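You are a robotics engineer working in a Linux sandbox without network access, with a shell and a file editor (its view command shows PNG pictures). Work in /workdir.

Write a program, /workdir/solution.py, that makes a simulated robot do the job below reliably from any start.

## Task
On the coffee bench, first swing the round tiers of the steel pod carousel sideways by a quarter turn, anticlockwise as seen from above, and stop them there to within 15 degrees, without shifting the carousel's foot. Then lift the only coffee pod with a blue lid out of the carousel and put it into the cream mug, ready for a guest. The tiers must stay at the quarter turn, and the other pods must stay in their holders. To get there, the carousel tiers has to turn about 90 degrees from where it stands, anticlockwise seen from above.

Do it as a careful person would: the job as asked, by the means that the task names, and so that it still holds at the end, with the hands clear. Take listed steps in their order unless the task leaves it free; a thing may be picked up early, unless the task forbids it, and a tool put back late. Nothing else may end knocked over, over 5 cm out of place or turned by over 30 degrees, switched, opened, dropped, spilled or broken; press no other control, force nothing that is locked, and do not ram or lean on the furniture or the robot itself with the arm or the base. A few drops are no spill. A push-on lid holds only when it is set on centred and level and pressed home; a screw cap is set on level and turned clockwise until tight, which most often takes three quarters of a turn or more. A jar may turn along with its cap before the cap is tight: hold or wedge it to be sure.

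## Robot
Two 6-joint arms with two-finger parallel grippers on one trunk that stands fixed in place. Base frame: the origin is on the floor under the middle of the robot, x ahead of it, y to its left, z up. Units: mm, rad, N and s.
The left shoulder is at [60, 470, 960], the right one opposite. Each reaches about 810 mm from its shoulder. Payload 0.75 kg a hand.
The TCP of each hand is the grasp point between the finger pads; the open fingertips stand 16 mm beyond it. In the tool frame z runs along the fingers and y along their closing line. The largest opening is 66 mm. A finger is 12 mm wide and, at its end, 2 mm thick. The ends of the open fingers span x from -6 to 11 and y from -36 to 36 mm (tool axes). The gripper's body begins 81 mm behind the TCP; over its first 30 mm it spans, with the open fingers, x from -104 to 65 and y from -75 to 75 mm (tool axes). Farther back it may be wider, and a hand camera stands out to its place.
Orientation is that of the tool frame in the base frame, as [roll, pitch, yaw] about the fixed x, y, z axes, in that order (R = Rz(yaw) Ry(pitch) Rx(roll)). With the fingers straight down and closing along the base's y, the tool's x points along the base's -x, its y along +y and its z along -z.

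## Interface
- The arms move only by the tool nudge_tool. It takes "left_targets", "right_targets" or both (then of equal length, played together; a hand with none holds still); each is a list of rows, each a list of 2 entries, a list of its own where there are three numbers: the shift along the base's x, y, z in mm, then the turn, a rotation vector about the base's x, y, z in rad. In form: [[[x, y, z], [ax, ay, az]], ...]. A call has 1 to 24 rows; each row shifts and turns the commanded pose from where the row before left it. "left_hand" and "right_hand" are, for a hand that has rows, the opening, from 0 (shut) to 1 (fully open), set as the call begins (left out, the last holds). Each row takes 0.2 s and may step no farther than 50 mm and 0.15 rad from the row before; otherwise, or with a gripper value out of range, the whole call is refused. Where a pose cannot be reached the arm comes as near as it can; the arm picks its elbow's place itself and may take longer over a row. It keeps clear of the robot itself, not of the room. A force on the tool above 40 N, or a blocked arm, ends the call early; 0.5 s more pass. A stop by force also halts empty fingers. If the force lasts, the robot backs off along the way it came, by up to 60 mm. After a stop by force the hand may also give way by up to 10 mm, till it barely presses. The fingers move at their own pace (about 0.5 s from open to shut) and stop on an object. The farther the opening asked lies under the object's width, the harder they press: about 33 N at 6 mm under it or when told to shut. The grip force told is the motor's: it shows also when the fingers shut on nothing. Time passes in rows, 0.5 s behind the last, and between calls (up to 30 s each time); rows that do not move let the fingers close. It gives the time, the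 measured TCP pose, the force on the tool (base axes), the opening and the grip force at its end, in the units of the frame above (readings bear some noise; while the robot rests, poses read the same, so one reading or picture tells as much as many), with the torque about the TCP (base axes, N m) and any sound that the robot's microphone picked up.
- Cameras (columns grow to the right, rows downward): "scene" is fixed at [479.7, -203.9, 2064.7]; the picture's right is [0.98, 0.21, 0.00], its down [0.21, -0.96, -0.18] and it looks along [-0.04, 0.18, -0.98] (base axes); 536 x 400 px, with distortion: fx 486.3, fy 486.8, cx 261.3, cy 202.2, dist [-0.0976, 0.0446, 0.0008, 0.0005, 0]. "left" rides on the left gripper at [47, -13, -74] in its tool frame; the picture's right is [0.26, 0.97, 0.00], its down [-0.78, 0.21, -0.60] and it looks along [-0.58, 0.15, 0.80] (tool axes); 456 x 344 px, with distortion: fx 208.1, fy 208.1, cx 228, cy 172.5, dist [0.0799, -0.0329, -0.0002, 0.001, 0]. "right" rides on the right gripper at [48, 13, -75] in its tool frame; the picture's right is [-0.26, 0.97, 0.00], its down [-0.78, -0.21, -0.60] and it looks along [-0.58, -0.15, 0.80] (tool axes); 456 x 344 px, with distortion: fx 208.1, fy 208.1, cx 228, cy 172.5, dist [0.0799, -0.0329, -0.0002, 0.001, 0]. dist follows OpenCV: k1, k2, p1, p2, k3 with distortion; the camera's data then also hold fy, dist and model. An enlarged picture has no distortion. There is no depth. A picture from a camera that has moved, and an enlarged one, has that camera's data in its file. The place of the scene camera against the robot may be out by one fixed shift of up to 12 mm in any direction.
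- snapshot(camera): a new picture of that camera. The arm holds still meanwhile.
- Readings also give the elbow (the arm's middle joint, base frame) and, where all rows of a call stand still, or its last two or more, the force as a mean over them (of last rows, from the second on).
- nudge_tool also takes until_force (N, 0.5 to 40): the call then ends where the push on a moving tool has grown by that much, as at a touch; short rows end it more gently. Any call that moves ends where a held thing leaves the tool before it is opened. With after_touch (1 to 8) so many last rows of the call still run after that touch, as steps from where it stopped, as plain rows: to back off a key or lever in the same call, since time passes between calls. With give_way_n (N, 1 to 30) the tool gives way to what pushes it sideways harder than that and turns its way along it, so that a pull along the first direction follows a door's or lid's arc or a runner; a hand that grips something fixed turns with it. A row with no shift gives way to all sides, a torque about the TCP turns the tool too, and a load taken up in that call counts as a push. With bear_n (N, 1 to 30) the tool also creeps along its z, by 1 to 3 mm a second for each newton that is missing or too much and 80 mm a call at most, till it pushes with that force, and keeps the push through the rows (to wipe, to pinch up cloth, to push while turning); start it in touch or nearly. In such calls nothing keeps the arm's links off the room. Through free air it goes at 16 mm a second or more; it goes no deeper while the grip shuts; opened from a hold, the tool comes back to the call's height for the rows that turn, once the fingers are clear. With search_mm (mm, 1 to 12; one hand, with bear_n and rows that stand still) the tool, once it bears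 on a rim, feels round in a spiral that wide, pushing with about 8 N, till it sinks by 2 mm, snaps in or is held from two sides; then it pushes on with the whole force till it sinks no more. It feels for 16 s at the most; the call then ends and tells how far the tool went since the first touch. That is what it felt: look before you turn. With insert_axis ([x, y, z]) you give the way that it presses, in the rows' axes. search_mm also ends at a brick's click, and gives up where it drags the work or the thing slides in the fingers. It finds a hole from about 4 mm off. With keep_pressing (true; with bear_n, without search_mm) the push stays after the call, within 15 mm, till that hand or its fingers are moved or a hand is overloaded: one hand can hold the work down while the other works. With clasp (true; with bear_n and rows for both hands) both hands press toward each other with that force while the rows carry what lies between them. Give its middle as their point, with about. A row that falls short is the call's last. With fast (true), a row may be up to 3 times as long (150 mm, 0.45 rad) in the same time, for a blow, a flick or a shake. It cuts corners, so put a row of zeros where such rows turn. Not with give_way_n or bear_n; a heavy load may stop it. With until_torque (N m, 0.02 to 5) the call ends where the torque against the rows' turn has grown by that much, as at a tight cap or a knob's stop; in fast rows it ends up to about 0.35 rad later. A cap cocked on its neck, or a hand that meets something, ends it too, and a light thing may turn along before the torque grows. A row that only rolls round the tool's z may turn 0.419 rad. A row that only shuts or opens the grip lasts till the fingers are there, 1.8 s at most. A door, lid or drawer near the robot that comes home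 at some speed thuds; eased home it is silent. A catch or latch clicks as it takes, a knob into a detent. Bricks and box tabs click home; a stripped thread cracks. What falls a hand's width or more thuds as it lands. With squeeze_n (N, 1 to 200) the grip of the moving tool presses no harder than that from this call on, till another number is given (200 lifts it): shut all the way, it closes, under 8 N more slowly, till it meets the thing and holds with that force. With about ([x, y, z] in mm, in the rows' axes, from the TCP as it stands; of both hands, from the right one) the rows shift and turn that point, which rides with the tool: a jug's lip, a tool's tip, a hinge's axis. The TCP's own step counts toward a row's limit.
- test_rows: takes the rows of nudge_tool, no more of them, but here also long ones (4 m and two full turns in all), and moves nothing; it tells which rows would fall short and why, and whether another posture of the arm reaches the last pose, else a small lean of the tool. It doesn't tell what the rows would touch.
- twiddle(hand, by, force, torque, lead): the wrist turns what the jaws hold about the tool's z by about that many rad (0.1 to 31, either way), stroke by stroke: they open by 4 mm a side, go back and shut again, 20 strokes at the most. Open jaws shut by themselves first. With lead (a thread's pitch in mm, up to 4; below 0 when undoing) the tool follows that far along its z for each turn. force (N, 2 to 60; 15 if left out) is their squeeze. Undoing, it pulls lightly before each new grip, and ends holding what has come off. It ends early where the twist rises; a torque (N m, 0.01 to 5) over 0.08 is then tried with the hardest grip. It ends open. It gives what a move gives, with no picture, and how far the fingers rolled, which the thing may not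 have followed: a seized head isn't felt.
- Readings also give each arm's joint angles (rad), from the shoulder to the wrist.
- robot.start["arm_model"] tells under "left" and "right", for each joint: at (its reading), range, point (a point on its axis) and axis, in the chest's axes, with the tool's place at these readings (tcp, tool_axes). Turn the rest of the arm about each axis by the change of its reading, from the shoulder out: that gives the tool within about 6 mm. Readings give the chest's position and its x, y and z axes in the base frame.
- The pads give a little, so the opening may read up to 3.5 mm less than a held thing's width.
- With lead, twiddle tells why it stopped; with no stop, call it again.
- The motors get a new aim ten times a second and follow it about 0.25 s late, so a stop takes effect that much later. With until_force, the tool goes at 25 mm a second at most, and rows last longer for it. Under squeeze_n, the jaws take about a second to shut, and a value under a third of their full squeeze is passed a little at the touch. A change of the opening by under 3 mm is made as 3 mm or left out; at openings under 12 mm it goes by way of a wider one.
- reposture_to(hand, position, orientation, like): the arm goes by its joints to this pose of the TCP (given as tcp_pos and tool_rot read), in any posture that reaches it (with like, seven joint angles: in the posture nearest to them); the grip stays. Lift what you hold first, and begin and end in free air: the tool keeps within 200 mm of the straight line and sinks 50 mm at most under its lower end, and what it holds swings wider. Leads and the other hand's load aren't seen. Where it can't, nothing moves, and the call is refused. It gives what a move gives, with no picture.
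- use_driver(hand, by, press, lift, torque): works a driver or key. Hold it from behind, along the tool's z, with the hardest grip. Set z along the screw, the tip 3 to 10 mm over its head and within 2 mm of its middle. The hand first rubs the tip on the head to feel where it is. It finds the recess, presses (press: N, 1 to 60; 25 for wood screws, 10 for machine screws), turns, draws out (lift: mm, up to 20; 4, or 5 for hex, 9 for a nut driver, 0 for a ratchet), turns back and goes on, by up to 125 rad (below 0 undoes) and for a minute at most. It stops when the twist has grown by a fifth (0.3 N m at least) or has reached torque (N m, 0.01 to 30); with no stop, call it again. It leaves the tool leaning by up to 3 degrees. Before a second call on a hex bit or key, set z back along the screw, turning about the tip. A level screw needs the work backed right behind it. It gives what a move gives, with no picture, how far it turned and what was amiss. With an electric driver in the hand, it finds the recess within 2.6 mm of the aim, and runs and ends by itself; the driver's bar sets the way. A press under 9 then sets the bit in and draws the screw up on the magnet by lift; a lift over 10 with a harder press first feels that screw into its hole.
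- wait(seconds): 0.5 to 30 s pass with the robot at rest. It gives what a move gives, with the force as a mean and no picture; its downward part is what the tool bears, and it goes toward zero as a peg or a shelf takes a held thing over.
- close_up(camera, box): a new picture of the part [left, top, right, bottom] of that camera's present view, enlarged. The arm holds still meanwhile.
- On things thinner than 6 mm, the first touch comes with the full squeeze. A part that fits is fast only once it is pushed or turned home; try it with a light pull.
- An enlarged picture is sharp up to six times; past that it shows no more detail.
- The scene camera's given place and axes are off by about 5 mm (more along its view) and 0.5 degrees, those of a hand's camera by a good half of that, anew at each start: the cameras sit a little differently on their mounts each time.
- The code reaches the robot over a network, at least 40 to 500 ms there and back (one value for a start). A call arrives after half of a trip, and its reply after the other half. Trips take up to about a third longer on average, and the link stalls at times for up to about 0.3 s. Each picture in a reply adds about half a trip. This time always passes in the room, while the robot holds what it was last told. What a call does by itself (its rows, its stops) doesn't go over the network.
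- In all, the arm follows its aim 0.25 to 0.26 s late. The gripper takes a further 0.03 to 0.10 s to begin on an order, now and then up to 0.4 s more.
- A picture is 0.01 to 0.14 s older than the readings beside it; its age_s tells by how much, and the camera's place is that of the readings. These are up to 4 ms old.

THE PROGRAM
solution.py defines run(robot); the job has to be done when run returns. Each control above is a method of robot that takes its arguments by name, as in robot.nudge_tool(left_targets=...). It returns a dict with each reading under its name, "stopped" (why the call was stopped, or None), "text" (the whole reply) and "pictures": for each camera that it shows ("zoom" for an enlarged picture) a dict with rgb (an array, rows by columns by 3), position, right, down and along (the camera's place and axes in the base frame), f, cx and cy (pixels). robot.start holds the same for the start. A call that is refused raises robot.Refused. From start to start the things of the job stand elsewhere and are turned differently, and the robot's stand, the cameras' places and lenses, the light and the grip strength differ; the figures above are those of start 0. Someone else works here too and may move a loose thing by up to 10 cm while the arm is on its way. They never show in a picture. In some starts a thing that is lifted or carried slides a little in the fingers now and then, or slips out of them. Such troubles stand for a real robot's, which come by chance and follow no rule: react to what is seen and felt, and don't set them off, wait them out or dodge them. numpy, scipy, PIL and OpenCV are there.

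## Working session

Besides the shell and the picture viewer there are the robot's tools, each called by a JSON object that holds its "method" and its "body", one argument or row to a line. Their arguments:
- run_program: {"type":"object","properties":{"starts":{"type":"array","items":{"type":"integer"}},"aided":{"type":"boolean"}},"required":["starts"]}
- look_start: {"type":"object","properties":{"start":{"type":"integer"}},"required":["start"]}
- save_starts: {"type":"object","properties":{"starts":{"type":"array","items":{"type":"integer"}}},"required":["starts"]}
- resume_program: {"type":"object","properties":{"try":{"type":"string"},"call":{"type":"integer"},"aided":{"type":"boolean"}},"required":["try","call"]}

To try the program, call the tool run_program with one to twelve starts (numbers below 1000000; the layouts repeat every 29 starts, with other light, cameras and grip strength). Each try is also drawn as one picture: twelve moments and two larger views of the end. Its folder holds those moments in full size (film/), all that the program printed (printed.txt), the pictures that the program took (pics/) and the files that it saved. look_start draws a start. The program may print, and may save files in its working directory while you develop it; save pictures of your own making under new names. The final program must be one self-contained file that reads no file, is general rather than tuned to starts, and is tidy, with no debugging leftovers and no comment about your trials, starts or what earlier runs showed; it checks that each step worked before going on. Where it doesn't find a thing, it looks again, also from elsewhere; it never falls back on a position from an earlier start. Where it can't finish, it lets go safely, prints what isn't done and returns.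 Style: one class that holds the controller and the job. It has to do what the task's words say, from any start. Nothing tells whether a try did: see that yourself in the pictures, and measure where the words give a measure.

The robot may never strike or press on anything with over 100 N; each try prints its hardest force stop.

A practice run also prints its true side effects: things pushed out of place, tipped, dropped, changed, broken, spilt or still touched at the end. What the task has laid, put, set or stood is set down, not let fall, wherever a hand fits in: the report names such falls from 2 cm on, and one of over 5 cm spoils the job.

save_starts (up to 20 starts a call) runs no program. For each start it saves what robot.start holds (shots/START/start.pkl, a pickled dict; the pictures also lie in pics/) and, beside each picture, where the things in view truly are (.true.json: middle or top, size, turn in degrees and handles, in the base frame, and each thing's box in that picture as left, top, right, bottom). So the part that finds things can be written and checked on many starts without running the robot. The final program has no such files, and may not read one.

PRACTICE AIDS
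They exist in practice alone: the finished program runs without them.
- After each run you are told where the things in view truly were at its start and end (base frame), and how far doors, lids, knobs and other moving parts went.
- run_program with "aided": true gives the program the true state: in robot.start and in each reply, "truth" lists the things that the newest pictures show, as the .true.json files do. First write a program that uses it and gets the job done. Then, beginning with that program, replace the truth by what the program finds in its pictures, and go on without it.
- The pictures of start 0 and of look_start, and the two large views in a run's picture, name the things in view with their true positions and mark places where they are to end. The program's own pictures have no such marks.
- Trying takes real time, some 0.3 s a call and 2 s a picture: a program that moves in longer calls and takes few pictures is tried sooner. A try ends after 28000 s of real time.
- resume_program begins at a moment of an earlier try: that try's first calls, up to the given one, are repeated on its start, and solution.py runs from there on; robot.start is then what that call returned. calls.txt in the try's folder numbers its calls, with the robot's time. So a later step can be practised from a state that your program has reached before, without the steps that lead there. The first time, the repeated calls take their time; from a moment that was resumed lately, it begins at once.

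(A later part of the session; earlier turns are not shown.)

View /workdir/runs/022_start900169/pics/100_zoom.png

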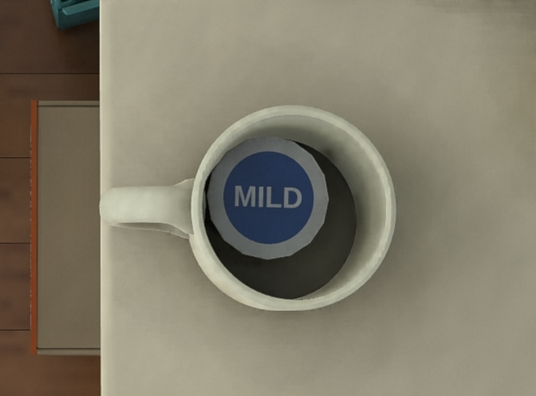

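{"method": "run_program", "body": {
  "starts": [202490,482573,33625,420602,784408,539881,354746,748857,312011,145419,272445,854115]
}}

```text
start 202490: the program ran to its end; ended at 161 s after 118 calls; force stops 0; side effects: none; picture: runs/023_start202490/film.png
truly, at the start (base frame, mm): carousel tiers middle [570.0, 65.0, 1019.0], turned to 0.0 degrees (shut 0.0, open 360.0); coffee pod middle [600.0, 111.0, 1109.0], turned -30.0 degrees; mug middle [452.0, -105.0, 977.0], turned -80.0 degrees; small cup button middle [463.0, 310.0, 1158.0], slid to -0.0 (shut 0.0, open 3.0); toaster cancel button middle [460.0, -515.0, 968.0], slid to -0.0 (shut 0.0, open 2.0); toaster browning dial middle [457.0, -575.0, 968.0], turned to 100.0 degrees (shut 0.0, open 250.0); sugar packet dish middle [500.0, 435.0, 960.0], turned -90.0 degrees; brass weight middle [450.0, -340.0, 955.0], turned -90.0 degrees; sugar packet middle [500.0, 435.0, 948.0], turned -82.0 degrees; toaster lever middle [565.0, -545.0, 1053.0], slid to -0.0 (shut 0.0, open 76.0); large cup button middle [463.0, 220.0, 1158.0], slid to -0.0 (shut 0.0, open 3.0); brewer lid middle [519.0, 265.0, 1205.0], turned to -0.0 degrees (shut 0.0, open 80.0); toaster middle [582.0, -545.0, 1025.0], turned -90.0 degrees; pod coffee brewer middle [590.0, 265.0, 1076.0], turned -90.0 degrees; dark roast pouch middle [680.0, 435.0, 1065.0], turned -80.0 degrees; painted glass bowl middle [620.0, -290.0, 993.0], turned -90.0 degrees
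truly, at the end (base frame, mm): carousel tiers middle [570.0, 65.0, 1019.0], turned to 88.3 degrees (shut 0.0, open 360.0); coffee pod middle [455.0, -90.0, 959.0], turned 10.0 degrees; mug middle [452.0, -105.0, 977.0], turned -80.0 degrees; large cup button middle [463.0, 220.0, 1158.0], slid to -0.0 (shut 0.0, open 3.0); small cup button middle [463.0, 310.0, 1158.0], slid to -0.0 (shut 0.0, open 3.0); toaster cancel button middle [460.0, -515.0, 968.0], slid to -0.0 (shut 0.0, open 2.0); brewer lid middle [519.0, 265.0, 1205.0], turned to -0.0 degrees (shut 0.0, open 80.0); toaster browning dial middle [457.0, -575.0, 968.0], turned to 100.0 degrees (shut 0.0, open 250.0); brass weight middle [450.0, -340.0, 955.0], turned -90.0 degrees; coffee pod middle [544.0, 113.0, 977.0], turned 118.0 degrees; toaster lever middle [565.0, -545.0, 1053.0], slid to -0.0 (shut 0.0, open 76.0); coffee pod middle [541.0, 18.0, 977.0], turned -122.0 degrees; toaster middle [582.0, -545.0, 1025.0], turned -90.0 degrees; coffee pod middle [599.0, 112.0, 977.0], turned 58.0 degrees; syrup pump middle [604.0, -65.0, 1276.0], slid to -0.0 (shut 0.0, open 20.0); pod carousel middle [570.0, 65.0, 1037.0], turned -90.0 degrees
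truly, parts that move: carousel tiers turns from 0 (shut) to 360 (open) degrees: 0 at the start, 0 to 88.3 on the way, 88.3 at the end; small cup button slides from 0 (shut) to 3 (open) mm: -0 at the start, -0 to -0 on the way, -0 at the end; toaster cancel button slides from 0 (shut) to 2 (open) mm: -0 at the start, -0 to -0 on the way, -0 at the end; toaster browning dial turns from 0 (shut) to 250 (open) degrees: 100 at the start, 100 to 100 on the way, 100 at the end; toaster lever slides from 0 (shut) to 76 (open) mm: -0 at the start, -0 to -0 on the way, -0 at the end; large cup button slides from 0 (shut) to 3 (open) mm: -0 at the start, -0 to -0 on the way, -0 at the end; brewer lid turns from 0 (shut) to 80 (open) degrees: -0 at the start, -0 to -0 on the way, -0 at the end; syrup pump slides from 0 (shut) to 20 (open) mm: -0 at the start, -0 to -0 on the way, -0 at the end

start 482573: the program ran to its end; ended at 137 s after 99 calls; force stops 0; side effects: none; picture: runs/023_start482573/film.png
truly, at the start (base frame, mm): carousel tiers middle [520.0, 15.0, 1019.0], turned to 0.0 degrees (shut 0.0, open 360.0); coffee pod middle [550.0, 61.0, 1109.0], turned -30.0 degrees; mug middle [383.0, -138.0, 977.0], turned -150.0 degrees; toaster cancel button middle [410.0, -565.0, 968.0], slid to -0.0 (shut 0.0, open 2.0); brass weight middle [400.0, -390.0, 955.0], turned -90.0 degrees; sugar packet dish middle [450.0, 385.0, 960.0], turned -90.0 degrees; toaster lever middle [515.0, -595.0, 1053.0], slid to -0.0 (shut 0.0, open 76.0); sugar packet middle [450.0, 385.0, 948.0], turned -82.0 degrees; toaster middle [532.0, -595.0, 1025.0], turned -90.0 degrees; brewer lid middle [469.0, 215.0, 1205.0], turned to -0.0 degrees (shut 0.0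, open 80.0); painted glass bowl middle [570.0, -340.0, 993.0], turned -90.0 degrees; dark roast pouch middle [630.0, 385.0, 1065.0], turned -80.0 degrees; pod coffee brewer middle [540.0, 215.0, 1076.0], turned -90.0 degrees; brewer water tank middle [631.0, 215.0, 1132.0], turned -90.0 degrees
truly, at the end (base frame, mm): carousel tiers middle [520.0, 15.0, 1019.0], turned to 88.6 degrees (shut 0.0, open 360.0); coffee pod middle [398.0, -129.0, 964.0], turned 7.0 degrees; mug middle [384.0, -138.0, 977.0], turned -150.0 degrees; brewer lid middle [469.0, 215.0, 1205.0], turned to -0.0 degrees (shut 0.0, open 80.0); toaster cancel button middle [410.0, -565.0, 968.0], slid to -0.0 (shut 0.0, open 2.0); brass weight middle [400.0, -390.0, 955.0], turned -90.0 degrees; toaster browning dial middle [407.0, -625.0, 968.0], turned to 100.0 degrees (shut 0.0, open 250.0); coffee pod middle [491.0, -32.0, 977.0], turned -121.0 degrees; coffee pod middle [494.0, 63.0, 977.0], turned 119.0 degrees; toaster lever middle [515.0, -595.0, 1053.0], slid to -0.0 (shut 0.0, open 76.0); syrup pump middle [554.0, -115.0, 1276.0], slid to -0.0 (shut 0.0, open 20.0); pod carousel middle [520.0, 15.0, 1037.0], turned -90.0 degrees; toaster middle [532.0, -595.0, 1025.0], turned -90.0 degrees; coffee pod middle [546.0, -33.0, 977.0], turned -61.0 degrees; coffee pod middle [549.0, 62.0, 977.0], turned 59.0 degrees; syrup bottle middle [570.0, -115.0, 1077.0], turned -90.0 degrees
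truly, parts that move: carousel tiers turns from 0 (shut) to 360 (open) degrees: 0 at the start, 0 to 88.6 on the way, 88.6 at the end; toaster cancel button slides from 0 (shut) to 2 (open) mm: -0 at the start, -0 to -0 on the way, -0 at the end; toaster lever slides from 0 (shut) to 76 (open) mm: -0 at the start, -0 to -0 on the way, -0 at the end; brewer lid turns from 0 (shut) to 80 (open) degrees: -0 at the start, -0 to -0 on the way, -0 at the end; large cup button slides from 0 (shut) to 3 (open) mm: -0 at the start, -0 to -0 on the way, -0 at the end; syrup pump slides from 0 (shut) to 20 (open) mm: -0 at the start, -0 to -0 on the way, -0 at the end; small cup button slides from 0 (shut) to 3 (open) mm: -0 at the start, -0 to -0 on the way, -0 at the end; toaster browning dial turns from 0 (shut) to 250 (open) degrees: 100 at the start, 100 to 100 on the way, 100 at the end

start 33625: the program ran to its end; ended at 144 s after 97 calls; force stops 0; side effects: none; picture: runs/023_start33625/film.png
truly, at the start (base frame, mm): carousel tiers middle [570.0, 65.0, 1019.0], turned to 0.0 degrees (shut 0.0, open 360.0); coffee pod middle [600.0, 111.0, 1109.0], turned -30.0 degrees; mug middle [456.0, -98.0, 977.0], turned -86.0 degrees; toaster cancel button middle [460.0, -515.0, 968.0], slid to -0.0 (shut 0.0, open 2.0); toaster browning dial middle [457.0, -575.0, 968.0], turned to 100.0 degrees (shut 0.0, open 250.0); sugar packet dish middle [500.0, 435.0, 960.0], turned -90.0 degrees; sugar packet middle [500.0, 435.0, 948.0], turned -82.0 degrees; brass weight middle [450.0, -340.0, 955.0], turned -90.0 degrees; toaster lever middle [565.0, -545.0, 1053.0], slid to -0.0 (shut 0.0, open 76.0); large cup button middle [463.0, 220.0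, 1158.0], slid to -0.0 (shut 0.0, open 3.0); brewer lid middle [519.0, 265.0, 1205.0], turned to -0.0 degrees (shut 0.0, open 80.0); toaster middle [582.0, -545.0, 1025.0], turned -90.0 degrees; pod coffee brewer middle [590.0, 265.0, 1076.0], turned -90.0 degrees; dark roast pouch middle [680.0, 435.0, 1065.0], turned -80.0 degrees; painted glass bowl middle [620.0, -290.0, 993.0], turned -90.0 degrees; brewer water tank middle [681.0, 265.0, 1132.0], turned -90.0 degrees
truly, at the end (base frame, mm): carousel tiers middle [570.0, 65.0, 1019.0], turned to 89.9 degrees (shut 0.0, open 360.0); coffee pod middle [454.0, -76.0, 959.0], turned 19.0 degrees; mug middle [456.0, -98.0, 977.0], turned -86.0 degrees; large cup button middle [463.0, 220.0, 1158.0], slid to -0.0 (shut 0.0, open 3.0); toaster cancel button middle [460.0, -515.0, 968.0], slid to -0.0 (shut 0.0, open 2.0); toaster browning dial middle [457.0, -575.0, 968.0], turned to 100.0 degrees (shut 0.0, open 250.0); brewer lid middle [519.0, 265.0, 1205.0], turned to -0.0 degrees (shut 0.0, open 80.0); brass weight middle [450.0, -340.0, 955.0], turned -90.0 degrees; toaster lever middle [565.0, -545.0, 1053.0], slid to -0.0 (shut 0.0, open 76.0); coffee pod middle [543.0, 113.0, 977.0], turned 120.0 degrees; coffee pod middle [542.0, 17.0, 977.0], turned -120.0 degrees; toaster middle [582.0, -545.0, 1025.0], turned -90.0 degrees; syrup pump middle [604.0, -65.0, 1276.0], slid to -0.0 (shut 0.0, open 20.0); pod carousel middle [570.0, 65.0, 1037.0], turned -90.0 degrees; coffee pod middle [598.0, 113.0, 977.0], turned 60.0 degrees; coffee pod middle [597.0, 17.0, 977.0], turned -60.0 degrees
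truly, parts that move: carousel tiers turns from 0 (shut) to 360 (open) degrees: 0 at the start, 0 to 90.1 on the way, 89.9 at the end; toaster cancel button slides from 0 (shut) to 2 (open) mm: -0 at the start, -0 to -0 on the way, -0 at the end; toaster browning dial turns from 0 (shut) to 250 (open) degrees: 100 at the start, 100 to 100 on the way, 100 at the end; toaster lever slides from 0 (shut) to 76 (open) mm: -0 at the start, -0 to -0 on the way, -0 at the end; large cup button slides from 0 (shut) to 3 (open) mm: -0 at the start, -0 to -0 on the way, -0 at the end; brewer lid turns from 0 (shut) to 80 (open) degrees: -0 at the start, -0 to -0 on the way, -0 at the end; syrup pump slides from 0 (shut) to 20 (open) mm: -0 at the start, -0 to -0 on the way, -0 at the end

start 420602: the program ran to its end; ended at 119 s after 75 calls; force stops 0; side effects: none; picture: runs/023_start420602/film.png
truly, at the start (base frame, mm): carousel tiers middle [520.0, 115.0, 1019.0], turned to 0.0 degrees (shut 0.0, open 360.0); coffee pod middle [550.0, 161.0, 1109.0], turned -30.0 degrees; mug middle [386.0, -90.0, 977.0], turned 7.0 degrees; large cup button middle [413.0, 270.0, 1158.0], slid to -0.0 (shut 0.0, open 3.0); brewer lid middle [469.0, 315.0, 1205.0], turned to -0.0 degrees (shut 0.0, open 80.0); toaster cancel button middle [410.0, -465.0, 968.0], slid to -0.0 (shut 0.0, open 2.0); toaster browning dial middle [407.0, -525.0, 968.0], turned to 100.0 degrees (shut 0.0, open 250.0); toaster lever middle [515.0, -495.0, 1053.0], slid to -0.0 (shut 0.0, open 76.0); toaster middle [532.0, -495.0, 1025.0], turned -90.0 degrees; brass weight middle [400.0, -290.0, 955.0], turned -90.0 degrees; coffee pod middle [472.0, 142.0, 977.0], turned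 150.0 degrees; coffee pod middle [472.0, 87.0, 977.0], turned -150.0 degrees; pod coffee brewer middle [540.0, 315.0, 1076.0], turned -90.0 degrees; syrup pump middle [554.0, -15.0, 1276.0], slid to -0.0 (shut 0.0, open 20.0); coffee pod middle [520.0, 60.0, 977.0], turned -90.0 degrees; pod carousel middle [520.0, 115.0, 1037.0], turned -90.0 degrees
truly, at the end (base frame, mm): carousel tiers middle [520.0, 115.0, 1019.0], turned to 88.6 degrees (shut 0.0, open 360.0); coffee pod middle [366.0, -90.0, 959.0], turned -6.0 degrees; mug middle [386.0, -90.0, 977.0], turned 7.0 degrees; large cup button middle [413.0, 270.0, 1158.0], slid to -0.0 (shut 0.0, open 3.0); toaster cancel button middle [410.0, -465.0, 968.0], slid to -0.0 (shut 0.0, open 2.0); toaster browning dial middle [407.0, -525.0, 968.0], turned to 100.0 degrees (shut 0.0, open 250.0); toaster lever middle [515.0, -495.0, 1053.0], slid to -0.0 (shut 0.0, open 76.0); toaster middle [532.0, -495.0, 1025.0], turned -90.0 degrees; small cup button middle [413.0, 360.0, 1158.0], slid to -0.0 (shut 0.0, open 3.0); brewer lid middle [469.0, 315.0, 1205.0], turned to -0.0 degrees (shut 0.0, open 80.0); brass weight middle [400.0, -290.0, 955.0], turned -90.0 degrees; coffee pod middle [494.0, 163.0, 977.0], turned 119.0 degrees; coffee pod middle [491.0, 68.0, 977.0], turned -121.0 degrees; syrup pump middle [554.0, -15.0, 1276.0], slid to -0.0 (shut 0.0, open 20.0); pod carousel middle [520.0, 115.0, 1037.0], turned -90.0 degrees; coffee pod middle [549.0, 162.0, 977.0], turned 59.0 degrees
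truly, parts that move: carousel tiers turns from 0 (shut) to 360 (open) degrees: 0 at the start, 0 to 89.2 on the way, 88.6 at the end; large cup button slides from 0 (shut) to 3 (open) mm: -0 at the start, -0 to -0 on the way, -0 at the end; brewer lid turns from 0 (shut) to 80 (open) degrees: -0 at the start, -0 to -0 on the way, -0 at the end; toaster cancel button slides from 0 (shut) to 2 (open) mm: -0 at the start, -0 to -0 on the way, -0 at the end; toaster browning dial turns from 0 (shut) to 250 (open) degrees: 100 at the start, 100 to 100 on the way, 100 at the end; toaster lever slides from 0 (shut) to 76 (open) mm: -0 at the start, -0 to -0 on the way, -0 at the end; syrup pump slides from 0 (shut) to 20 (open) mm: -0 at the start, -0 to -0 on the way, -0 at the end; small cup button slides from 0 (shut) to 3 (open) mm: -0 at the start, -0 to -0 on the way, -0 at the end

start 784408: the program ran to its end; ended at 91 s after 74 calls; force stops 0; side effects: none; picture: runs/023_start784408/film.png
truly, at the start (base frame, mm): carousel tiers middle [570.0, 65.0, 1019.0], turned to 0.0 degrees (shut 0.0, open 360.0); coffee pod middle [600.0, 111.0, 1109.0], turned -30.0 degrees; mug middle [458.0, -82.0, 977.0], turned -19.0 degrees; large cup button middle [463.0, 220.0, 1158.0], slid to -0.0 (shut 0.0, open 3.0); small cup button middle [463.0, 310.0, 1158.0], slid to -0.0 (shut 0.0, open 3.0); brewer lid middle [519.0, 265.0, 1205.0], turned to -0.0 degrees (shut 0.0, open 80.0); toaster cancel button middle [460.0, -515.0, 968.0], slid to -0.0 (shut 0.0, open 2.0); toaster browning dial middle [457.0, -575.0, 968.0], turned to 100.0 degrees (shut 0.0, open 250.0); brass weight middle [450.0, -340.0, 955.0], turned -90.0 degrees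; toaster lever middle [565.0, -545.0, 1053.0], slid to -0.0 (shut 0.0, open 76.0); toaster middle [582.0, -545.0, 1025.0], turned -90.0 degrees; coffee pod middle [522.0, 92.0, 977.0], turned 150.0 degrees; pod coffee brewer middle [590.0, 265.0, 1076.0], turned -90.0 degrees; coffee pod middle [522.0, 37.0, 977.0], turned -150.0 degrees; painted glass bowl middle [620.0, -290.0, 993.0], turned -90.0 degrees; brewer water tank middle [681.0, 265.0, 1132.0], turned -90.0 degrees
truly, at the end (base frame, mm): carousel tiers middle [570.0, 65.0, 1019.0], turned to 90.0 degrees (shut 0.0, open 360.0); coffee pod middle [445.0, -77.0, 959.0], turned 4.0 degrees; mug middle [458.0, -82.0, 977.0], turned -19.0 degrees; large cup button middle [463.0, 220.0, 1158.0], slid to -0.0 (shut 0.0, open 3.0); toaster cancel button middle [460.0, -515.0, 968.0], slid to -0.0 (shut 0.0, open 2.0); toaster browning dial middle [457.0, -575.0, 968.0], turned to 100.0 degrees (shut 0.0, open 250.0); brewer lid middle [519.0, 265.0, 1205.0], turned to -0.0 degrees (shut 0.0, open 80.0); brass weight middle [450.0, -340.0, 955.0], turned -90.0 degrees; toaster lever middle [565.0, -545.0, 1053.0], slid to -0.0 (shut 0.0, open 76.0); coffee pod middle [542.0, 113.0, 977.0], turned 120.0 degrees; coffee pod middle [542.0, 17.0, 977.0], turned -120.0 degrees; syrup pump middle [604.0, -65.0, 1276.0], slid to -0.0 (shut 0.0, open 20.0); toaster middle [582.0, -545.0, 1025.0], turned -90.0 degrees; pod carousel middle [570.0, 65.0, 1037.0], turned -90.0 degrees; coffee pod middle [597.0, 113.0, 977.0], turned 60.0 degrees; coffee pod middle [598.0, 17.0, 977.0], turned -60.0 degrees
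truly, parts that move: carousel tiers turns from 0 (shut) to 360 (open) degrees: 0 at the start, 0 to 90.1 on the way, 90 at the end; large cup button slides from 0 (shut) to 3 (open) mm: -0 at the start, -0 to -0 on the way, -0 at the end; small cup button slides from 0 (shut) to 3 (open) mm: -0 at the start, -0 to -0 on the way, -0 at the end; brewer lid turns from 0 (shut) to 80 (open) degrees: -0 at the start, -0 to -0 on the way, -0 at the end; toaster cancel button slides from 0 (shut) to 2 (open) mm: -0 at the start, -0 to -0 on the way, -0 at the end; toaster browning dial turns from 0 (shut) to 250 (open) degrees: 100 at the start, 100 to 100 on the way, 100 at the end; toaster lever slides from 0 (shut) to 76 (open) mm: -0 at the start, -0 to -0 on the way, -0 at the end; syrup pump slides from 0 (shut) to 20 (open) mm: -0 at the start, -0 to -0 on the way, -0 at the end

start 539881: the program ran to its end; ended at 106 s after 83 calls; force stops 0; side effects: none; picture: runs/023_start539881/film.png
truly, at the start (base frame, mm): carousel tiers middle [570.0, 115.0, 1019.0], turned to 0.0 degrees (shut 0.0, open 360.0); coffee pod middle [600.0, 161.0, 1109.0], turned -30.0 degrees; mug middle [439.0, -107.0, 977.0], turned 7.0 degrees; large cup button middle [463.0, 270.0, 1158.0], slid to -0.0 (shut 0.0, open 3.0); toaster cancel button middle [460.0, -465.0, 968.0], slid to -0.0 (shut 0.0, open 2.0); toaster browning dial middle [457.0, -525.0, 968.0], turned to 100.0 degrees (shut 0.0, open 250.0); brewer lid middle [519.0, 315.0, 1205.0], turned to -0.0 degrees (shut 0.0, open 80.0); toaster lever middle [565.0, -495.0, 1053.0], slid to -0.0 (shut 0.0, open 76.0); brass weight middle [450.0, -290.0, 955.0], turned -90.0 degrees; toaster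 middle [582.0, -495.0, 1025.0], turned -90.0 degrees; coffee pod middle [522.0, 142.0, 977.0], turned 150.0 degrees; coffee pod middle [522.0, 87.0, 977.0], turned -150.0 degrees; pod coffee brewer middle [590.0, 315.0, 1076.0], turned -90.0 degrees; syrup pump middle [604.0, -15.0, 1276.0], slid to -0.0 (shut 0.0, open 20.0); coffee pod middle [570.0, 60.0, 977.0], turned -90.0 degrees; pod carousel middle [570.0, 115.0, 1037.0], turned -90.0 degrees
truly, at the end (base frame, mm): carousel tiers middle [570.0, 115.0, 1019.0], turned to 90.0 degrees (shut 0.0, open 360.0); coffee pod middle [412.0, -107.0, 959.0], turned -3.0 degrees; mug middle [439.0, -107.0, 977.0], turned 7.0 degrees; toaster cancel button middle [460.0, -465.0, 968.0], slid to -0.0 (shut 0.0, open 2.0); brewer lid middle [519.0, 315.0, 1205.0], turned to -0.0 degrees (shut 0.0, open 80.0); toaster browning dial middle [457.0, -525.0, 968.0], turned to 100.0 degrees (shut 0.0, open 250.0); toaster lever middle [565.0, -495.0, 1053.0], slid to -0.0 (shut 0.0, open 76.0); coffee pod middle [542.0, 163.0, 977.0], turned 120.0 degrees; coffee pod middle [543.0, 67.0, 977.0], turned -120.0 degrees; brass weight middle [450.0, -290.0, 955.0], turned -90.0 degrees; toaster middle [582.0, -495.0, 1025.0], turned -90.0 degrees; syrup pump middle [604.0, -15.0, 1276.0], slid to -0.0 (shut 0.0, open 20.0); coffee pod middle [598.0, 163.0, 977.0], turned 60.0 degrees; pod carousel middle [570.0, 115.0, 1037.0], turned -90.0 degrees; coffee pod middle [598.0, 67.0, 977.0], turned -60.0 degrees; pod coffee brewer middle [590.0, 315.0, 1076.0], turned -90.0 degrees
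truly, parts that move: carousel tiers turns from 0 (shut) to 360 (open) degrees: 0 at the start, 0 to 90.6 on the way, 90 at the end; large cup button slides from 0 (shut) to 3 (open) mm: -0 at the start, -0 to -0 on the way, -0 at the end; toaster cancel button slides from 0 (shut) to 2 (open) mm: -0 at the start, -0 to -0 on the way, -0 at the end; toaster browning dial turns from 0 (shut) to 250 (open) degrees: 100 at the start, 100 to 100 on the way, 100 at the end; brewer lid turns from 0 (shut) to 80 (open) degrees: -0 at the start, -0 to -0 on the way, -0 at the end; toaster lever slides from 0 (shut) to 76 (open) mm: -0 at the start, -0 to -0 on the way, -0 at the end; syrup pump slides from 0 (shut) to 20 (open) mm: -0 at the start, -0 to -0 on the way, -0 at the end

start 354746: the program ran to its end; ended at 110 s after 85 calls; force stops 0; side effects: none; picture: runs/023_start354746/film.png
truly, at the start (base frame, mm): carousel tiers middle [520.0, 65.0, 1019.0], turned to 0.0 degrees (shut 0.0, open 360.0); coffee pod middle [550.0, 111.0, 1109.0], turned -30.0 degrees; mug middle [413.0, -104.0, 977.0], turned -171.0 degrees; small cup button middle [413.0, 310.0, 1158.0], slid to -0.0 (shut 0.0, open 3.0); toaster cancel button middle [410.0, -515.0, 968.0], slid to -0.0 (shut 0.0, open 2.0); toaster browning dial middle [407.0, -575.0, 968.0], turned to 100.0 degrees (shut 0.0, open 250.0); toaster lever middle [515.0, -545.0, 1053.0], slid to -0.0 (shut 0.0, open 76.0); sugar packet dish middle [450.0, 435.0, 960.0], turned -90.0 degrees; sugar packet middle [450.0, 435.0, 948.0], turned -82.0 degrees; brewer lid middle [469.0, 265.0, 1205.0], turned to -0.0 degrees (shut 0.0, open 80.0); brass weight middle [400.0, -340.0, 955.0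], turned -90.0 degrees; toaster middle [532.0, -545.0, 1025.0], turned -90.0 degrees; pod coffee brewer middle [540.0, 265.0, 1076.0], turned -90.0 degrees; dark roast pouch middle [630.0, 435.0, 1065.0], turned -80.0 degrees; painted glass bowl middle [570.0, -290.0, 993.0], turned -90.0 degrees; brewer water tank middle [631.0, 265.0, 1132.0], turned -90.0 degrees
truly, at the end (base frame, mm): carousel tiers middle [520.0, 65.0, 1019.0], turned to 90.3 degrees (shut 0.0, open 360.0); coffee pod middle [429.0, -100.0, 959.0], turned 22.0 degrees; mug middle [413.0, -104.0, 977.0], turned -171.0 degrees; toaster cancel button middle [410.0, -515.0, 968.0], slid to -0.0 (shut 0.0, open 2.0); toaster browning dial middle [407.0, -575.0, 968.0], turned to 100.0 degrees (shut 0.0, open 250.0); toaster lever middle [515.0, -545.0, 1053.0], slid to -0.0 (shut 0.0, open 76.0); brewer lid middle [469.0, 265.0, 1205.0], turned to -0.0 degrees (shut 0.0, open 80.0); brass weight middle [400.0, -340.0, 955.0], turned -90.0 degrees; small cup button middle [413.0, 310.0, 1158.0], slid to -0.0 (shut 0.0, open 3.0); toaster middle [532.0, -545.0, 1025.0], turned -90.0 degrees; coffee pod middle [492.0, 113.0, 977.0], turned 120.0 degrees; coffee pod middle [493.0, 17.0, 977.0], turned -120.0 degrees; syrup pump middle [554.0, -65.0, 1276.0], slid to -0.0 (shut 0.0, open 20.0); coffee pod middle [547.0, 113.0, 977.0], turned 60.0 degrees; pod carousel middle [520.0, 65.0, 1037.0], turned -90.0 degrees; coffee pod middle [548.0, 17.0, 977.0], turned -60.0 degrees
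truly, parts that move: carousel tiers turns from 0 (shut) to 360 (open) degrees: 0 at the start, 0 to 90.5 on the way, 90.3 at the end; small cup button slides from 0 (shut) to 3 (open) mm: -0 at the start, -0 to -0 on the way, -0 at the end; toaster cancel button slides from 0 (shut) to 2 (open) mm: -0 at the start, -0 to -0 on the way, -0 at the end; toaster browning dial turns from 0 (shut) to 250 (open) degrees: 100 at the start, 100 to 100 on the way, 100 at the end; toaster lever slides from 0 (shut) to 76 (open) mm: -0 at the start, -0 to -0 on the way, -0 at the end; brewer lid turns from 0 (shut) to 80 (open) degrees: -0 at the start, -0 to -0 on the way, -0 at the end; syrup pump slides from 0 (shut) to 20 (open) mm: -0 at the start, -0 to -0 on the way, -0 at the end

start 748857: the program ran to its end; ended at 165 s after 117 calls; force stops 0; side effects: none; picture: runs/023_start748857/film.png
truly, at the start (base frame, mm): carousel tiers middle [620.0, 65.0, 1019.0], turned to 0.0 degrees (shut 0.0, open 360.0); coffee pod middle [650.0, 111.0, 1109.0], turned -30.0 degrees; mug middle [487.0, -119.0, 977.0], turned 115.0 degrees; toaster cancel button middle [510.0, -515.0, 968.0], slid to -0.0 (shut 0.0, open 2.0); toaster browning dial middle [507.0, -575.0, 968.0], turned to 100.0 degrees (shut 0.0, open 250.0); brass weight middle [500.0, -340.0, 955.0], turned -90.0 degrees; sugar packet dish middle [550.0, 435.0, 960.0], turned -90.0 degrees; sugar packet middle [550.0, 435.0, 948.0], turned -82.0 degrees; toaster lever middle [615.0, -545.0, 1053.0], slid to -0.0 (shut 0.0, open 76.0); brewer lid middle [569.0, 265.0, 1205.0], turned to -0.0 degrees (shut 0.0, open 80.0); toaster middle [632.0, -545.0, 1025.0], turned -90.0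 degrees; pod coffee brewer middle [640.0, 265.0, 1076.0], turned -90.0 degrees; painted glass bowl middle [670.0, -290.0, 993.0], turned -90.0 degrees
truly, at the end (base frame, mm): carousel tiers middle [620.0, 65.0, 1019.0], turned to 85.9 degrees (shut 0.0, open 360.0); coffee pod middle [499.0, -139.0, 959.0], turned 83.0 degrees; mug middle [487.0, -119.0, 977.0], turned 115.0 degrees; coffee pod middle [589.0, 19.0, 977.0], turned -124.0 degrees; coffee pod middle [596.0, 114.0, 977.0], turned 116.0 degrees; syrup pump middle [654.0, -65.0, 1276.0], slid to -0.0 (shut 0.0, open 20.0); brewer lid middle [569.0, 265.0, 1205.0], turned to -0.0 degrees (shut 0.0, open 80.0); coffee pod middle [644.0, 16.0, 977.0], turned -64.0 degrees; pod carousel middle [620.0, 65.0, 1037.0], turned -90.0 degrees; syrup bottle middle [670.0, -65.0, 1077.0], turned -90.0 degrees; coffee pod middle [651.0, 111.0, 977.0], turned 56.0 degrees; coffee pod middle [675.0, 61.0, 977.0], turned -4.0 degrees; pod coffee brewer middle [640.0, 265.0, 1076.0], turned -90.0 degrees; sugar packet dish middle [550.0, 435.0, 960.0], turned -90.0 degrees; sugar packet middle [550.0, 435.0, 948.0], turned -82.0 degrees; brewer water tank middle [731.0, 265.0, 1132.0], turned -90.0 degrees
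truly, parts that move: carousel tiers turns from 0 (shut) to 360 (open) degrees: 0 at the start, 0 to 85.9 on the way, 85.9 at the end; toaster cancel button slides from 0 (shut) to 2 (open) mm: -0 at the start, -0 to -0 on the way, -0 at the end; toaster browning dial turns from 0 (shut) to 250 (open) degrees: 100 at the start, 100 to 100 on the way, 100 at the end; toaster lever slides from 0 (shut) to 76 (open) mm: -0 at the start, -0 to -0 on the way, -0 at the end; brewer lid turns from 0 (shut) to 80 (open) degrees: -0 at the start, -0 to -0 on the way, -0 at the end; syrup pump slides from 0 (shut) to 20 (open) mm: -0 at the start, -0 to -0 on the way, -0 at the end

start 312011: the program ran to its end; ended at 208 s after 145 calls; force stops 0; side effects: pod is still touched; picture: runs/023_start312011/film.png
truly, at the start (base frame, mm): carousel tiers middle [620.0, 15.0, 1019.0], turned to 0.0 degrees (shut 0.0, open 360.0); coffee pod middle [650.0, 61.0, 1109.0], turned -30.0 degrees; mug middle [490.0, -137.0, 977.0], turned 178.0 degrees; toaster cancel button middle [510.0, -565.0, 968.0], slid to -0.0 (shut 0.0, open 2.0); brass weight middle [500.0, -390.0, 955.0], turned -90.0 degrees; toaster browning dial middle [507.0, -625.0, 968.0], turned to 100.0 degrees (shut 0.0, open 250.0); sugar packet dish middle [550.0, 385.0, 960.0], turned -90.0 degrees; sugar packet middle [550.0, 385.0, 948.0], turned -82.0 degrees; toaster lever middle [615.0, -595.0, 1053.0], slid to -0.0 (shut 0.0, open 76.0); brewer lid middle [569.0, 215.0, 1205.0], turned to -0.0 degrees (shut 0.0, open 80.0); toaster middle [632.0, -595.0, 1025.0], turned -90.0 degrees; painted glass bowl middle [670.0, -340.0, 993.0], turned -90.0 degrees
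truly, at the end (base frame, mm): carousel tiers middle [620.0, 15.0, 1019.0], turned to 88.8 degrees (shut 0.0, open 360.0); coffee pod middle [479.0, 85.0, 1148.0], turned 51.0 degrees; mug middle [490.0, -137.0, 977.0], turned 178.0 degrees; large cup button middle [513.0, 170.0, 1158.0], slid to -0.0 (shut 0.0, open 3.0); brewer lid middle [569.0, 215.0, 1205.0], turned to -0.0 degrees (shut 0.0, open 80.0); coffee pod middle [594.0, 63.0, 977.0], turned 119.0 degrees; pod coffee brewer middle [640.0, 215.0, 1076.0], turned -90.0 degrees; coffee pod middle [591.0, -32.0, 977.0], turned -121.0 degrees; coffee pod middle [649.0, 62.0, 977.0], turned 59.0 degrees; pod carousel middle [620.0, 15.0, 1037.0], turned -90.0 degrees; coffee pod middle [646.0, -33.0, 977.0], turned -61.0 degrees; coffee pod middle [675.0, 14.0, 977.0], turned -1.0 degrees; brewer water tank middle [731.0, 215.0, 1132.0], turned -90.0 degrees; syrup pump middle [654.0, -115.0, 1276.0], slid to -0.0 (shut 0.0, open 20.0); syrup bottle middle [670.0, -115.0, 1077.0], turned -90.0 degrees; toaster cancel button middle [510.0, -565.0, 968.0], slid to -0.0 (shut 0.0, open 2.0)
truly, parts that move: carousel tiers turns from 0 (shut) to 360 (open) degrees: 0 at the start, 0 to 88.8 on the way, 88.8 at the end; toaster cancel button slides from 0 (shut) to 2 (open) mm: -0 at the start, -0 to -0 on the way, -0 at the end; toaster browning dial turns from 0 (shut) to 250 (open) degrees: 100 at the start, 100 to 100 on the way, 100 at the end; toaster lever slides from 0 (shut) to 76 (open) mm: -0 at the start, -0 to -0 on the way, -0 at the end; brewer lid turns from 0 (shut) to 80 (open) degrees: -0 at the start, -0 to -0 on the way, -0 at the end; syrup pump slides from 0 (shut) to 20 (open) mm: -0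 at the start, -0 to -0 on the way, -0 at the end; large cup button slides from 0 (shut) to 3 (open) mm: -0 at the start, -0 to -0 on the way, -0 at the end; small cup button slides from 0 (shut) to 3 (open) mm: -0 at the start, -0 to -0 on the way, -0 at the end
Backing off: the hand camera does not make out the pod
Backing off: the left arm cannot reach [ 492.  -13. 1162.]
Not done: the blue pod into the mug (the left arm cannot reach [ 489.   20. 1148.])
The hand is not clear (the left arm cannot reach [ 487.   38. 1164.])

start 145419: the program ran to its end; ended at 138 s after 91 calls; force stops 0; side effects: none; picture: runs/023_start145419/film.png
truly, at the start (base frame, mm): carousel tiers middle [520.0, 15.0, 1019.0], turned to 0.0 degrees (shut 0.0, open 360.0); coffee pod middle [550.0, 61.0, 1109.0], turned -30.0 degrees; mug middle [383.0, -138.0, 977.0], turned -150.0 degrees; toaster cancel button middle [410.0, -565.0, 968.0], slid to -0.0 (shut 0.0, open 2.0); brass weight middle [400.0, -390.0, 955.0], turned -90.0 degrees; sugar packet dish middle [450.0, 385.0, 960.0], turned -90.0 degrees; toaster lever middle [515.0, -595.0, 1053.0], slid to -0.0 (shut 0.0, open 76.0); sugar packet middle [450.0, 385.0, 948.0], turned -82.0 degrees; toaster middle [532.0, -595.0, 1025.0], turned -90.0 degrees; brewer lid middle [469.0, 215.0, 1205.0], turned to -0.0 degrees (shut 0.0, open 80.0); painted glass bowl middle [570.0, -340.0, 993.0], turned -90.0 degrees; dark roast pouch middle [630.0, 385.0, 1065.0], turned -80.0 degrees; pod coffee brewer middle [540.0, 215.0, 1076.0], turned -90.0 degrees; brewer water tank middle [631.0, 215.0, 1132.0], turned -90.0 degrees
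truly, at the end (base frame, mm): carousel tiers middle [520.0, 15.0, 1019.0], turned to 89.4 degrees (shut 0.0, open 360.0); coffee pod middle [396.0, -124.0, 959.0], turned 19.0 degrees; mug middle [384.0, -138.0, 977.0], turned -150.0 degrees; toaster cancel button middle [410.0, -565.0, 968.0], slid to -0.0 (shut 0.0, open 2.0); brewer lid middle [469.0, 215.0, 1205.0], turned to -0.0 degrees (shut 0.0, open 80.0); brass weight middle [400.0, -390.0, 955.0], turned -90.0 degrees; toaster browning dial middle [407.0, -625.0, 968.0], turned to 100.0 degrees (shut 0.0, open 250.0); toaster lever middle [515.0, -595.0, 1053.0], slid to -0.0 (shut 0.0, open 76.0); coffee pod middle [493.0, 63.0, 977.0], turned 119.0 degrees; coffee pod middle [492.0, -32.0, 977.0], turned -121.0 degrees; syrup pump middle [554.0, -115.0, 1276.0], slid to -0.0 (shut 0.0, open 20.0); toaster middle [532.0, -595.0, 1025.0], turned -90.0 degrees; pod carousel middle [520.0, 15.0, 1037.0], turned -90.0 degrees; coffee pod middle [548.0, 62.0, 977.0], turned 59.0 degrees; coffee pod middle [547.0, -33.0, 977.0], turned -61.0 degrees; syrup bottle middle [570.0, -115.0, 1077.0], turned -90.0 degrees
truly, parts that move: carousel tiers turns from 0 (shut) to 360 (open) degrees: 0 at the start, 0 to 89.5 on the way, 89.4 at the end; toaster cancel button slides from 0 (shut) to 2 (open) mm: -0 at the start, -0 to -0 on the way, -0 at the end; toaster lever slides from 0 (shut) to 76 (open) mm: -0 at the start, -0 to -0 on the way, -0 at the end; brewer lid turns from 0 (shut) to 80 (open) degrees: -0 at the start, -0 to -0 on the way, -0 at the end; large cup button slides from 0 (shut) to 3 (open) mm: -0 at the start, -0 to -0 on the way, -0 at the end; syrup pump slides from 0 (shut) to 20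 (open) mm: -0 at the start, -0 to -0 on the way, -0 at the end; small cup button slides from 0 (shut) to 3 (open) mm: -0 at the start, -0 to -0 on the way, -0 at the end; toaster browning dial turns from 0 (shut) to 250 (open) degrees: 100 at the start, 100 to 100 on the way, 100 at the end

start 272445: the program ran to its end; ended at 192 s after 142 calls; force stops 0; side effects: none; picture: runs/023_start272445/film.png
truly, at the start (base frame, mm): carousel tiers middle [620.0, 65.0, 1019.0], turned to 0.0 degrees (shut 0.0, open 360.0); coffee pod middle [650.0, 111.0, 1109.0], turned -30.0 degrees; mug middle [487.0, -119.0, 977.0], turned 115.0 degrees; toaster cancel button middle [510.0, -515.0, 968.0], slid to -0.0 (shut 0.0, open 2.0); toaster browning dial middle [507.0, -575.0, 968.0], turned to 100.0 degrees (shut 0.0, open 250.0); brass weight middle [500.0, -340.0, 955.0], turned -90.0 degrees; sugar packet dish middle [550.0, 435.0, 960.0], turned -90.0 degrees; sugar packet middle [550.0, 435.0, 948.0], turned -82.0 degrees; toaster lever middle [615.0, -545.0, 1053.0], slid to -0.0 (shut 0.0, open 76.0); brewer lid middle [569.0, 265.0, 1205.0], turned to -0.0 degrees (shut 0.0, open 80.0); toaster middle [632.0, -545.0, 1025.0], turned -90.0 degrees; pod coffee brewer middle [640.0, 265.0, 1076.0], turned -90.0 degrees; painted glass bowl middle [670.0, -290.0, 993.0], turned -90.0 degrees
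truly, at the end (base frame, mm): carousel tiers middle [620.0, 65.0, 1019.0], turned to 89.1 degrees (shut 0.0, open 360.0); coffee pod middle [500.0, -135.0, 959.0], turned 83.0 degrees; mug middle [487.0, -119.0, 977.0], turned 115.0 degrees; coffee pod middle [592.0, 18.0, 977.0], turned -121.0 degrees; coffee pod middle [593.0, 113.0, 977.0], turned 119.0 degrees; syrup pump middle [654.0, -65.0, 1276.0], slid to -0.0 (shut 0.0, open 20.0); brewer lid middle [569.0, 265.0, 1205.0], turned to -0.0 degrees (shut 0.0, open 80.0); coffee pod middle [647.0, 17.0, 977.0], turned -61.0 degrees; syrup bottle middle [670.0, -65.0, 1077.0], turned -90.0 degrees; pod carousel middle [620.0, 65.0, 1037.0], turned -90.0 degrees; coffee pod middle [648.0, 112.0, 977.0], turned 59.0 degrees; coffee pod middle [675.0, 64.0, 977.0], turned -1.0 degrees; pod coffee brewer middle [640.0, 265.0, 1076.0], turned -90.0 degrees; sugar packet dish middle [550.0, 435.0, 960.0], turned -90.0 degrees; sugar packet middle [550.0, 435.0, 948.0], turned -82.0 degrees; brewer water tank middle [731.0, 265.0, 1132.0], turned -90.0 degrees
truly, parts that move: carousel tiers turns from 0 (shut) to 360 (open) degrees: 0 at the start, 0 to 89.1 on the way, 89.1 at the end; toaster cancel button slides from 0 (shut) to 2 (open) mm: -0 at the start, -0 to -0 on the way, -0 at the end; toaster browning dial turns from 0 (shut) to 250 (open) degrees: 100 at the start, 100 to 100 on the way, 100 at the end; toaster lever slides from 0 (shut) to 76 (open) mm: -0 at the start, -0 to -0 on the way, -0 at the end; brewer lid turns from 0 (shut) to 80 (open) degrees: -0 at the start, -0 to -0 on the way, -0 at the end; syrup pump slides from 0 (shut) to 20 (open) mm: -0 at the start, -0 to -0 on the way,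 -0 at the end; large cup button slides from 0 (shut) to 3 (open) mm: -0 at the start, -0 to -0 on the way, -0 at the end; small cup button slides from 0 (shut) to 3 (open) mm: -0 at the start, -0 to -0 on the way, -0 at the end

start 854115: the program ran to its end; ended at 132 s after 99 calls; force stops 0; side effects: none; picture: runs/023_start854115/film.png
truly, at the start (base frame, mm): carousel tiers middle [620.0, 65.0, 1019.0], turned to 0.0 degrees (shut 0.0, open 360.0); coffee pod middle [650.0, 111.0, 1109.0], turned -30.0 degrees; mug middle [491.0, -103.0, 977.0], turned -162.0 degrees; small cup button middle [513.0, 310.0, 1158.0], slid to -0.0 (shut 0.0, open 3.0); toaster cancel button middle [510.0, -515.0, 968.0], slid to -0.0 (shut 0.0, open 2.0); toaster browning dial middle [507.0, -575.0, 968.0], turned to 100.0 degrees (shut 0.0, open 250.0); brass weight middle [500.0, -340.0, 955.0], turned -90.0 degrees; sugar packet dish middle [550.0, 435.0, 960.0], turned -90.0 degrees; sugar packet middle [550.0, 435.0, 948.0], turned -82.0 degrees; large cup button middle [513.0, 220.0, 1158.0], slid to -0.0 (shut 0.0, open 3.0); sugar packet middle [550.0, 435.0, 943.0], turned -90.0 degrees; sugar packet middle [550.0, 435.0, 938.0], turned -98.0 degrees; toaster lever middle [615.0, -545.0, 1053.0], slid to -0.0 (shut 0.0, open 76.0); brewer lid middle [569.0, 265.0, 1205.0], turned to -0.0 degrees (shut 0.0, open 80.0); toaster middle [632.0, -545.0, 1025.0], turned -90.0 degrees; pod coffee brewer middle [640.0, 265.0, 1076.0], turned -90.0 degrees
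truly, at the end (base frame, mm): carousel tiers middle [620.0, 65.0, 1019.0], turned to 87.2 degrees (shut 0.0, open 360.0); coffee pod middle [510.0, -98.0, 959.0], turned 14.0 degrees; mug middle [491.0, -103.0, 977.0], turned -162.0 degrees; large cup button middle [513.0, 220.0, 1158.0], slid to -0.0 (shut 0.0, open 3.0); small cup button middle [513.0, 310.0, 1158.0], slid to -0.0 (shut 0.0, open 3.0); brewer lid middle [569.0, 265.0, 1205.0], turned to -0.0 degrees (shut 0.0, open 80.0); toaster cancel button middle [510.0, -515.0, 968.0], slid to -0.0 (shut 0.0, open 2.0); coffee pod middle [595.0, 114.0, 977.0], turned 117.0 degrees; toaster browning dial middle [507.0, -575.0, 968.0], turned to 100.0 degrees (shut 0.0, open 250.0); coffee pod middle [590.0, 19.0, 977.0], turned -123.0 degrees; brass weight middle [500.0, -340.0, 955.0], turned -90.0 degrees; syrup pump middle [654.0, -65.0, 1276.0], slid to -0.0 (shut 0.0, open 20.0); pod carousel middle [620.0, 65.0, 1037.0], turned -90.0 degrees; toaster lever middle [615.0, -545.0, 1053.0], slid to -0.0 (shut 0.0, open 76.0); coffee pod middle [650.0, 111.0, 977.0], turned 57.0 degrees; coffee pod middle [645.0, 16.0, 977.0], turned -63.0 degrees
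truly, parts that move: carousel tiers turns from 0 (shut) to 360 (open) degrees: 0 at the start, 0 to 87.2 on the way, 87.2 at the end; small cup button slides from 0 (shut) to 3 (open) mm: -0 at the start, -0 to -0 on the way, -0 at the end; toaster cancel button slides from 0 (shut) to 2 (open) mm: -0 at the start, -0 to -0 on the way, -0 at the end; toaster browning dial turns from 0 (shut) to 250 (open) degrees: 100 at the start, 100 to 100 on the way, 100 at the end; large cup button slides from 0 (shut) to 3 (open) mm: -0 at the start, -0 to -0 on the way, -0 at the end; toaster lever slides from 0 (shut) to 76 (open) mm: -0 at the start, -0 to -0 on the way, -0 at the end; brewer lid turns from 0 (shut) to 80 (open) degrees: -0 at the start, -0 to -0 on the way, -0 at the end; syrup pump slides from 0 (shut) to 20 (open) mm: -0 at the start, -0 to -0 on the way, -0 at the end
```

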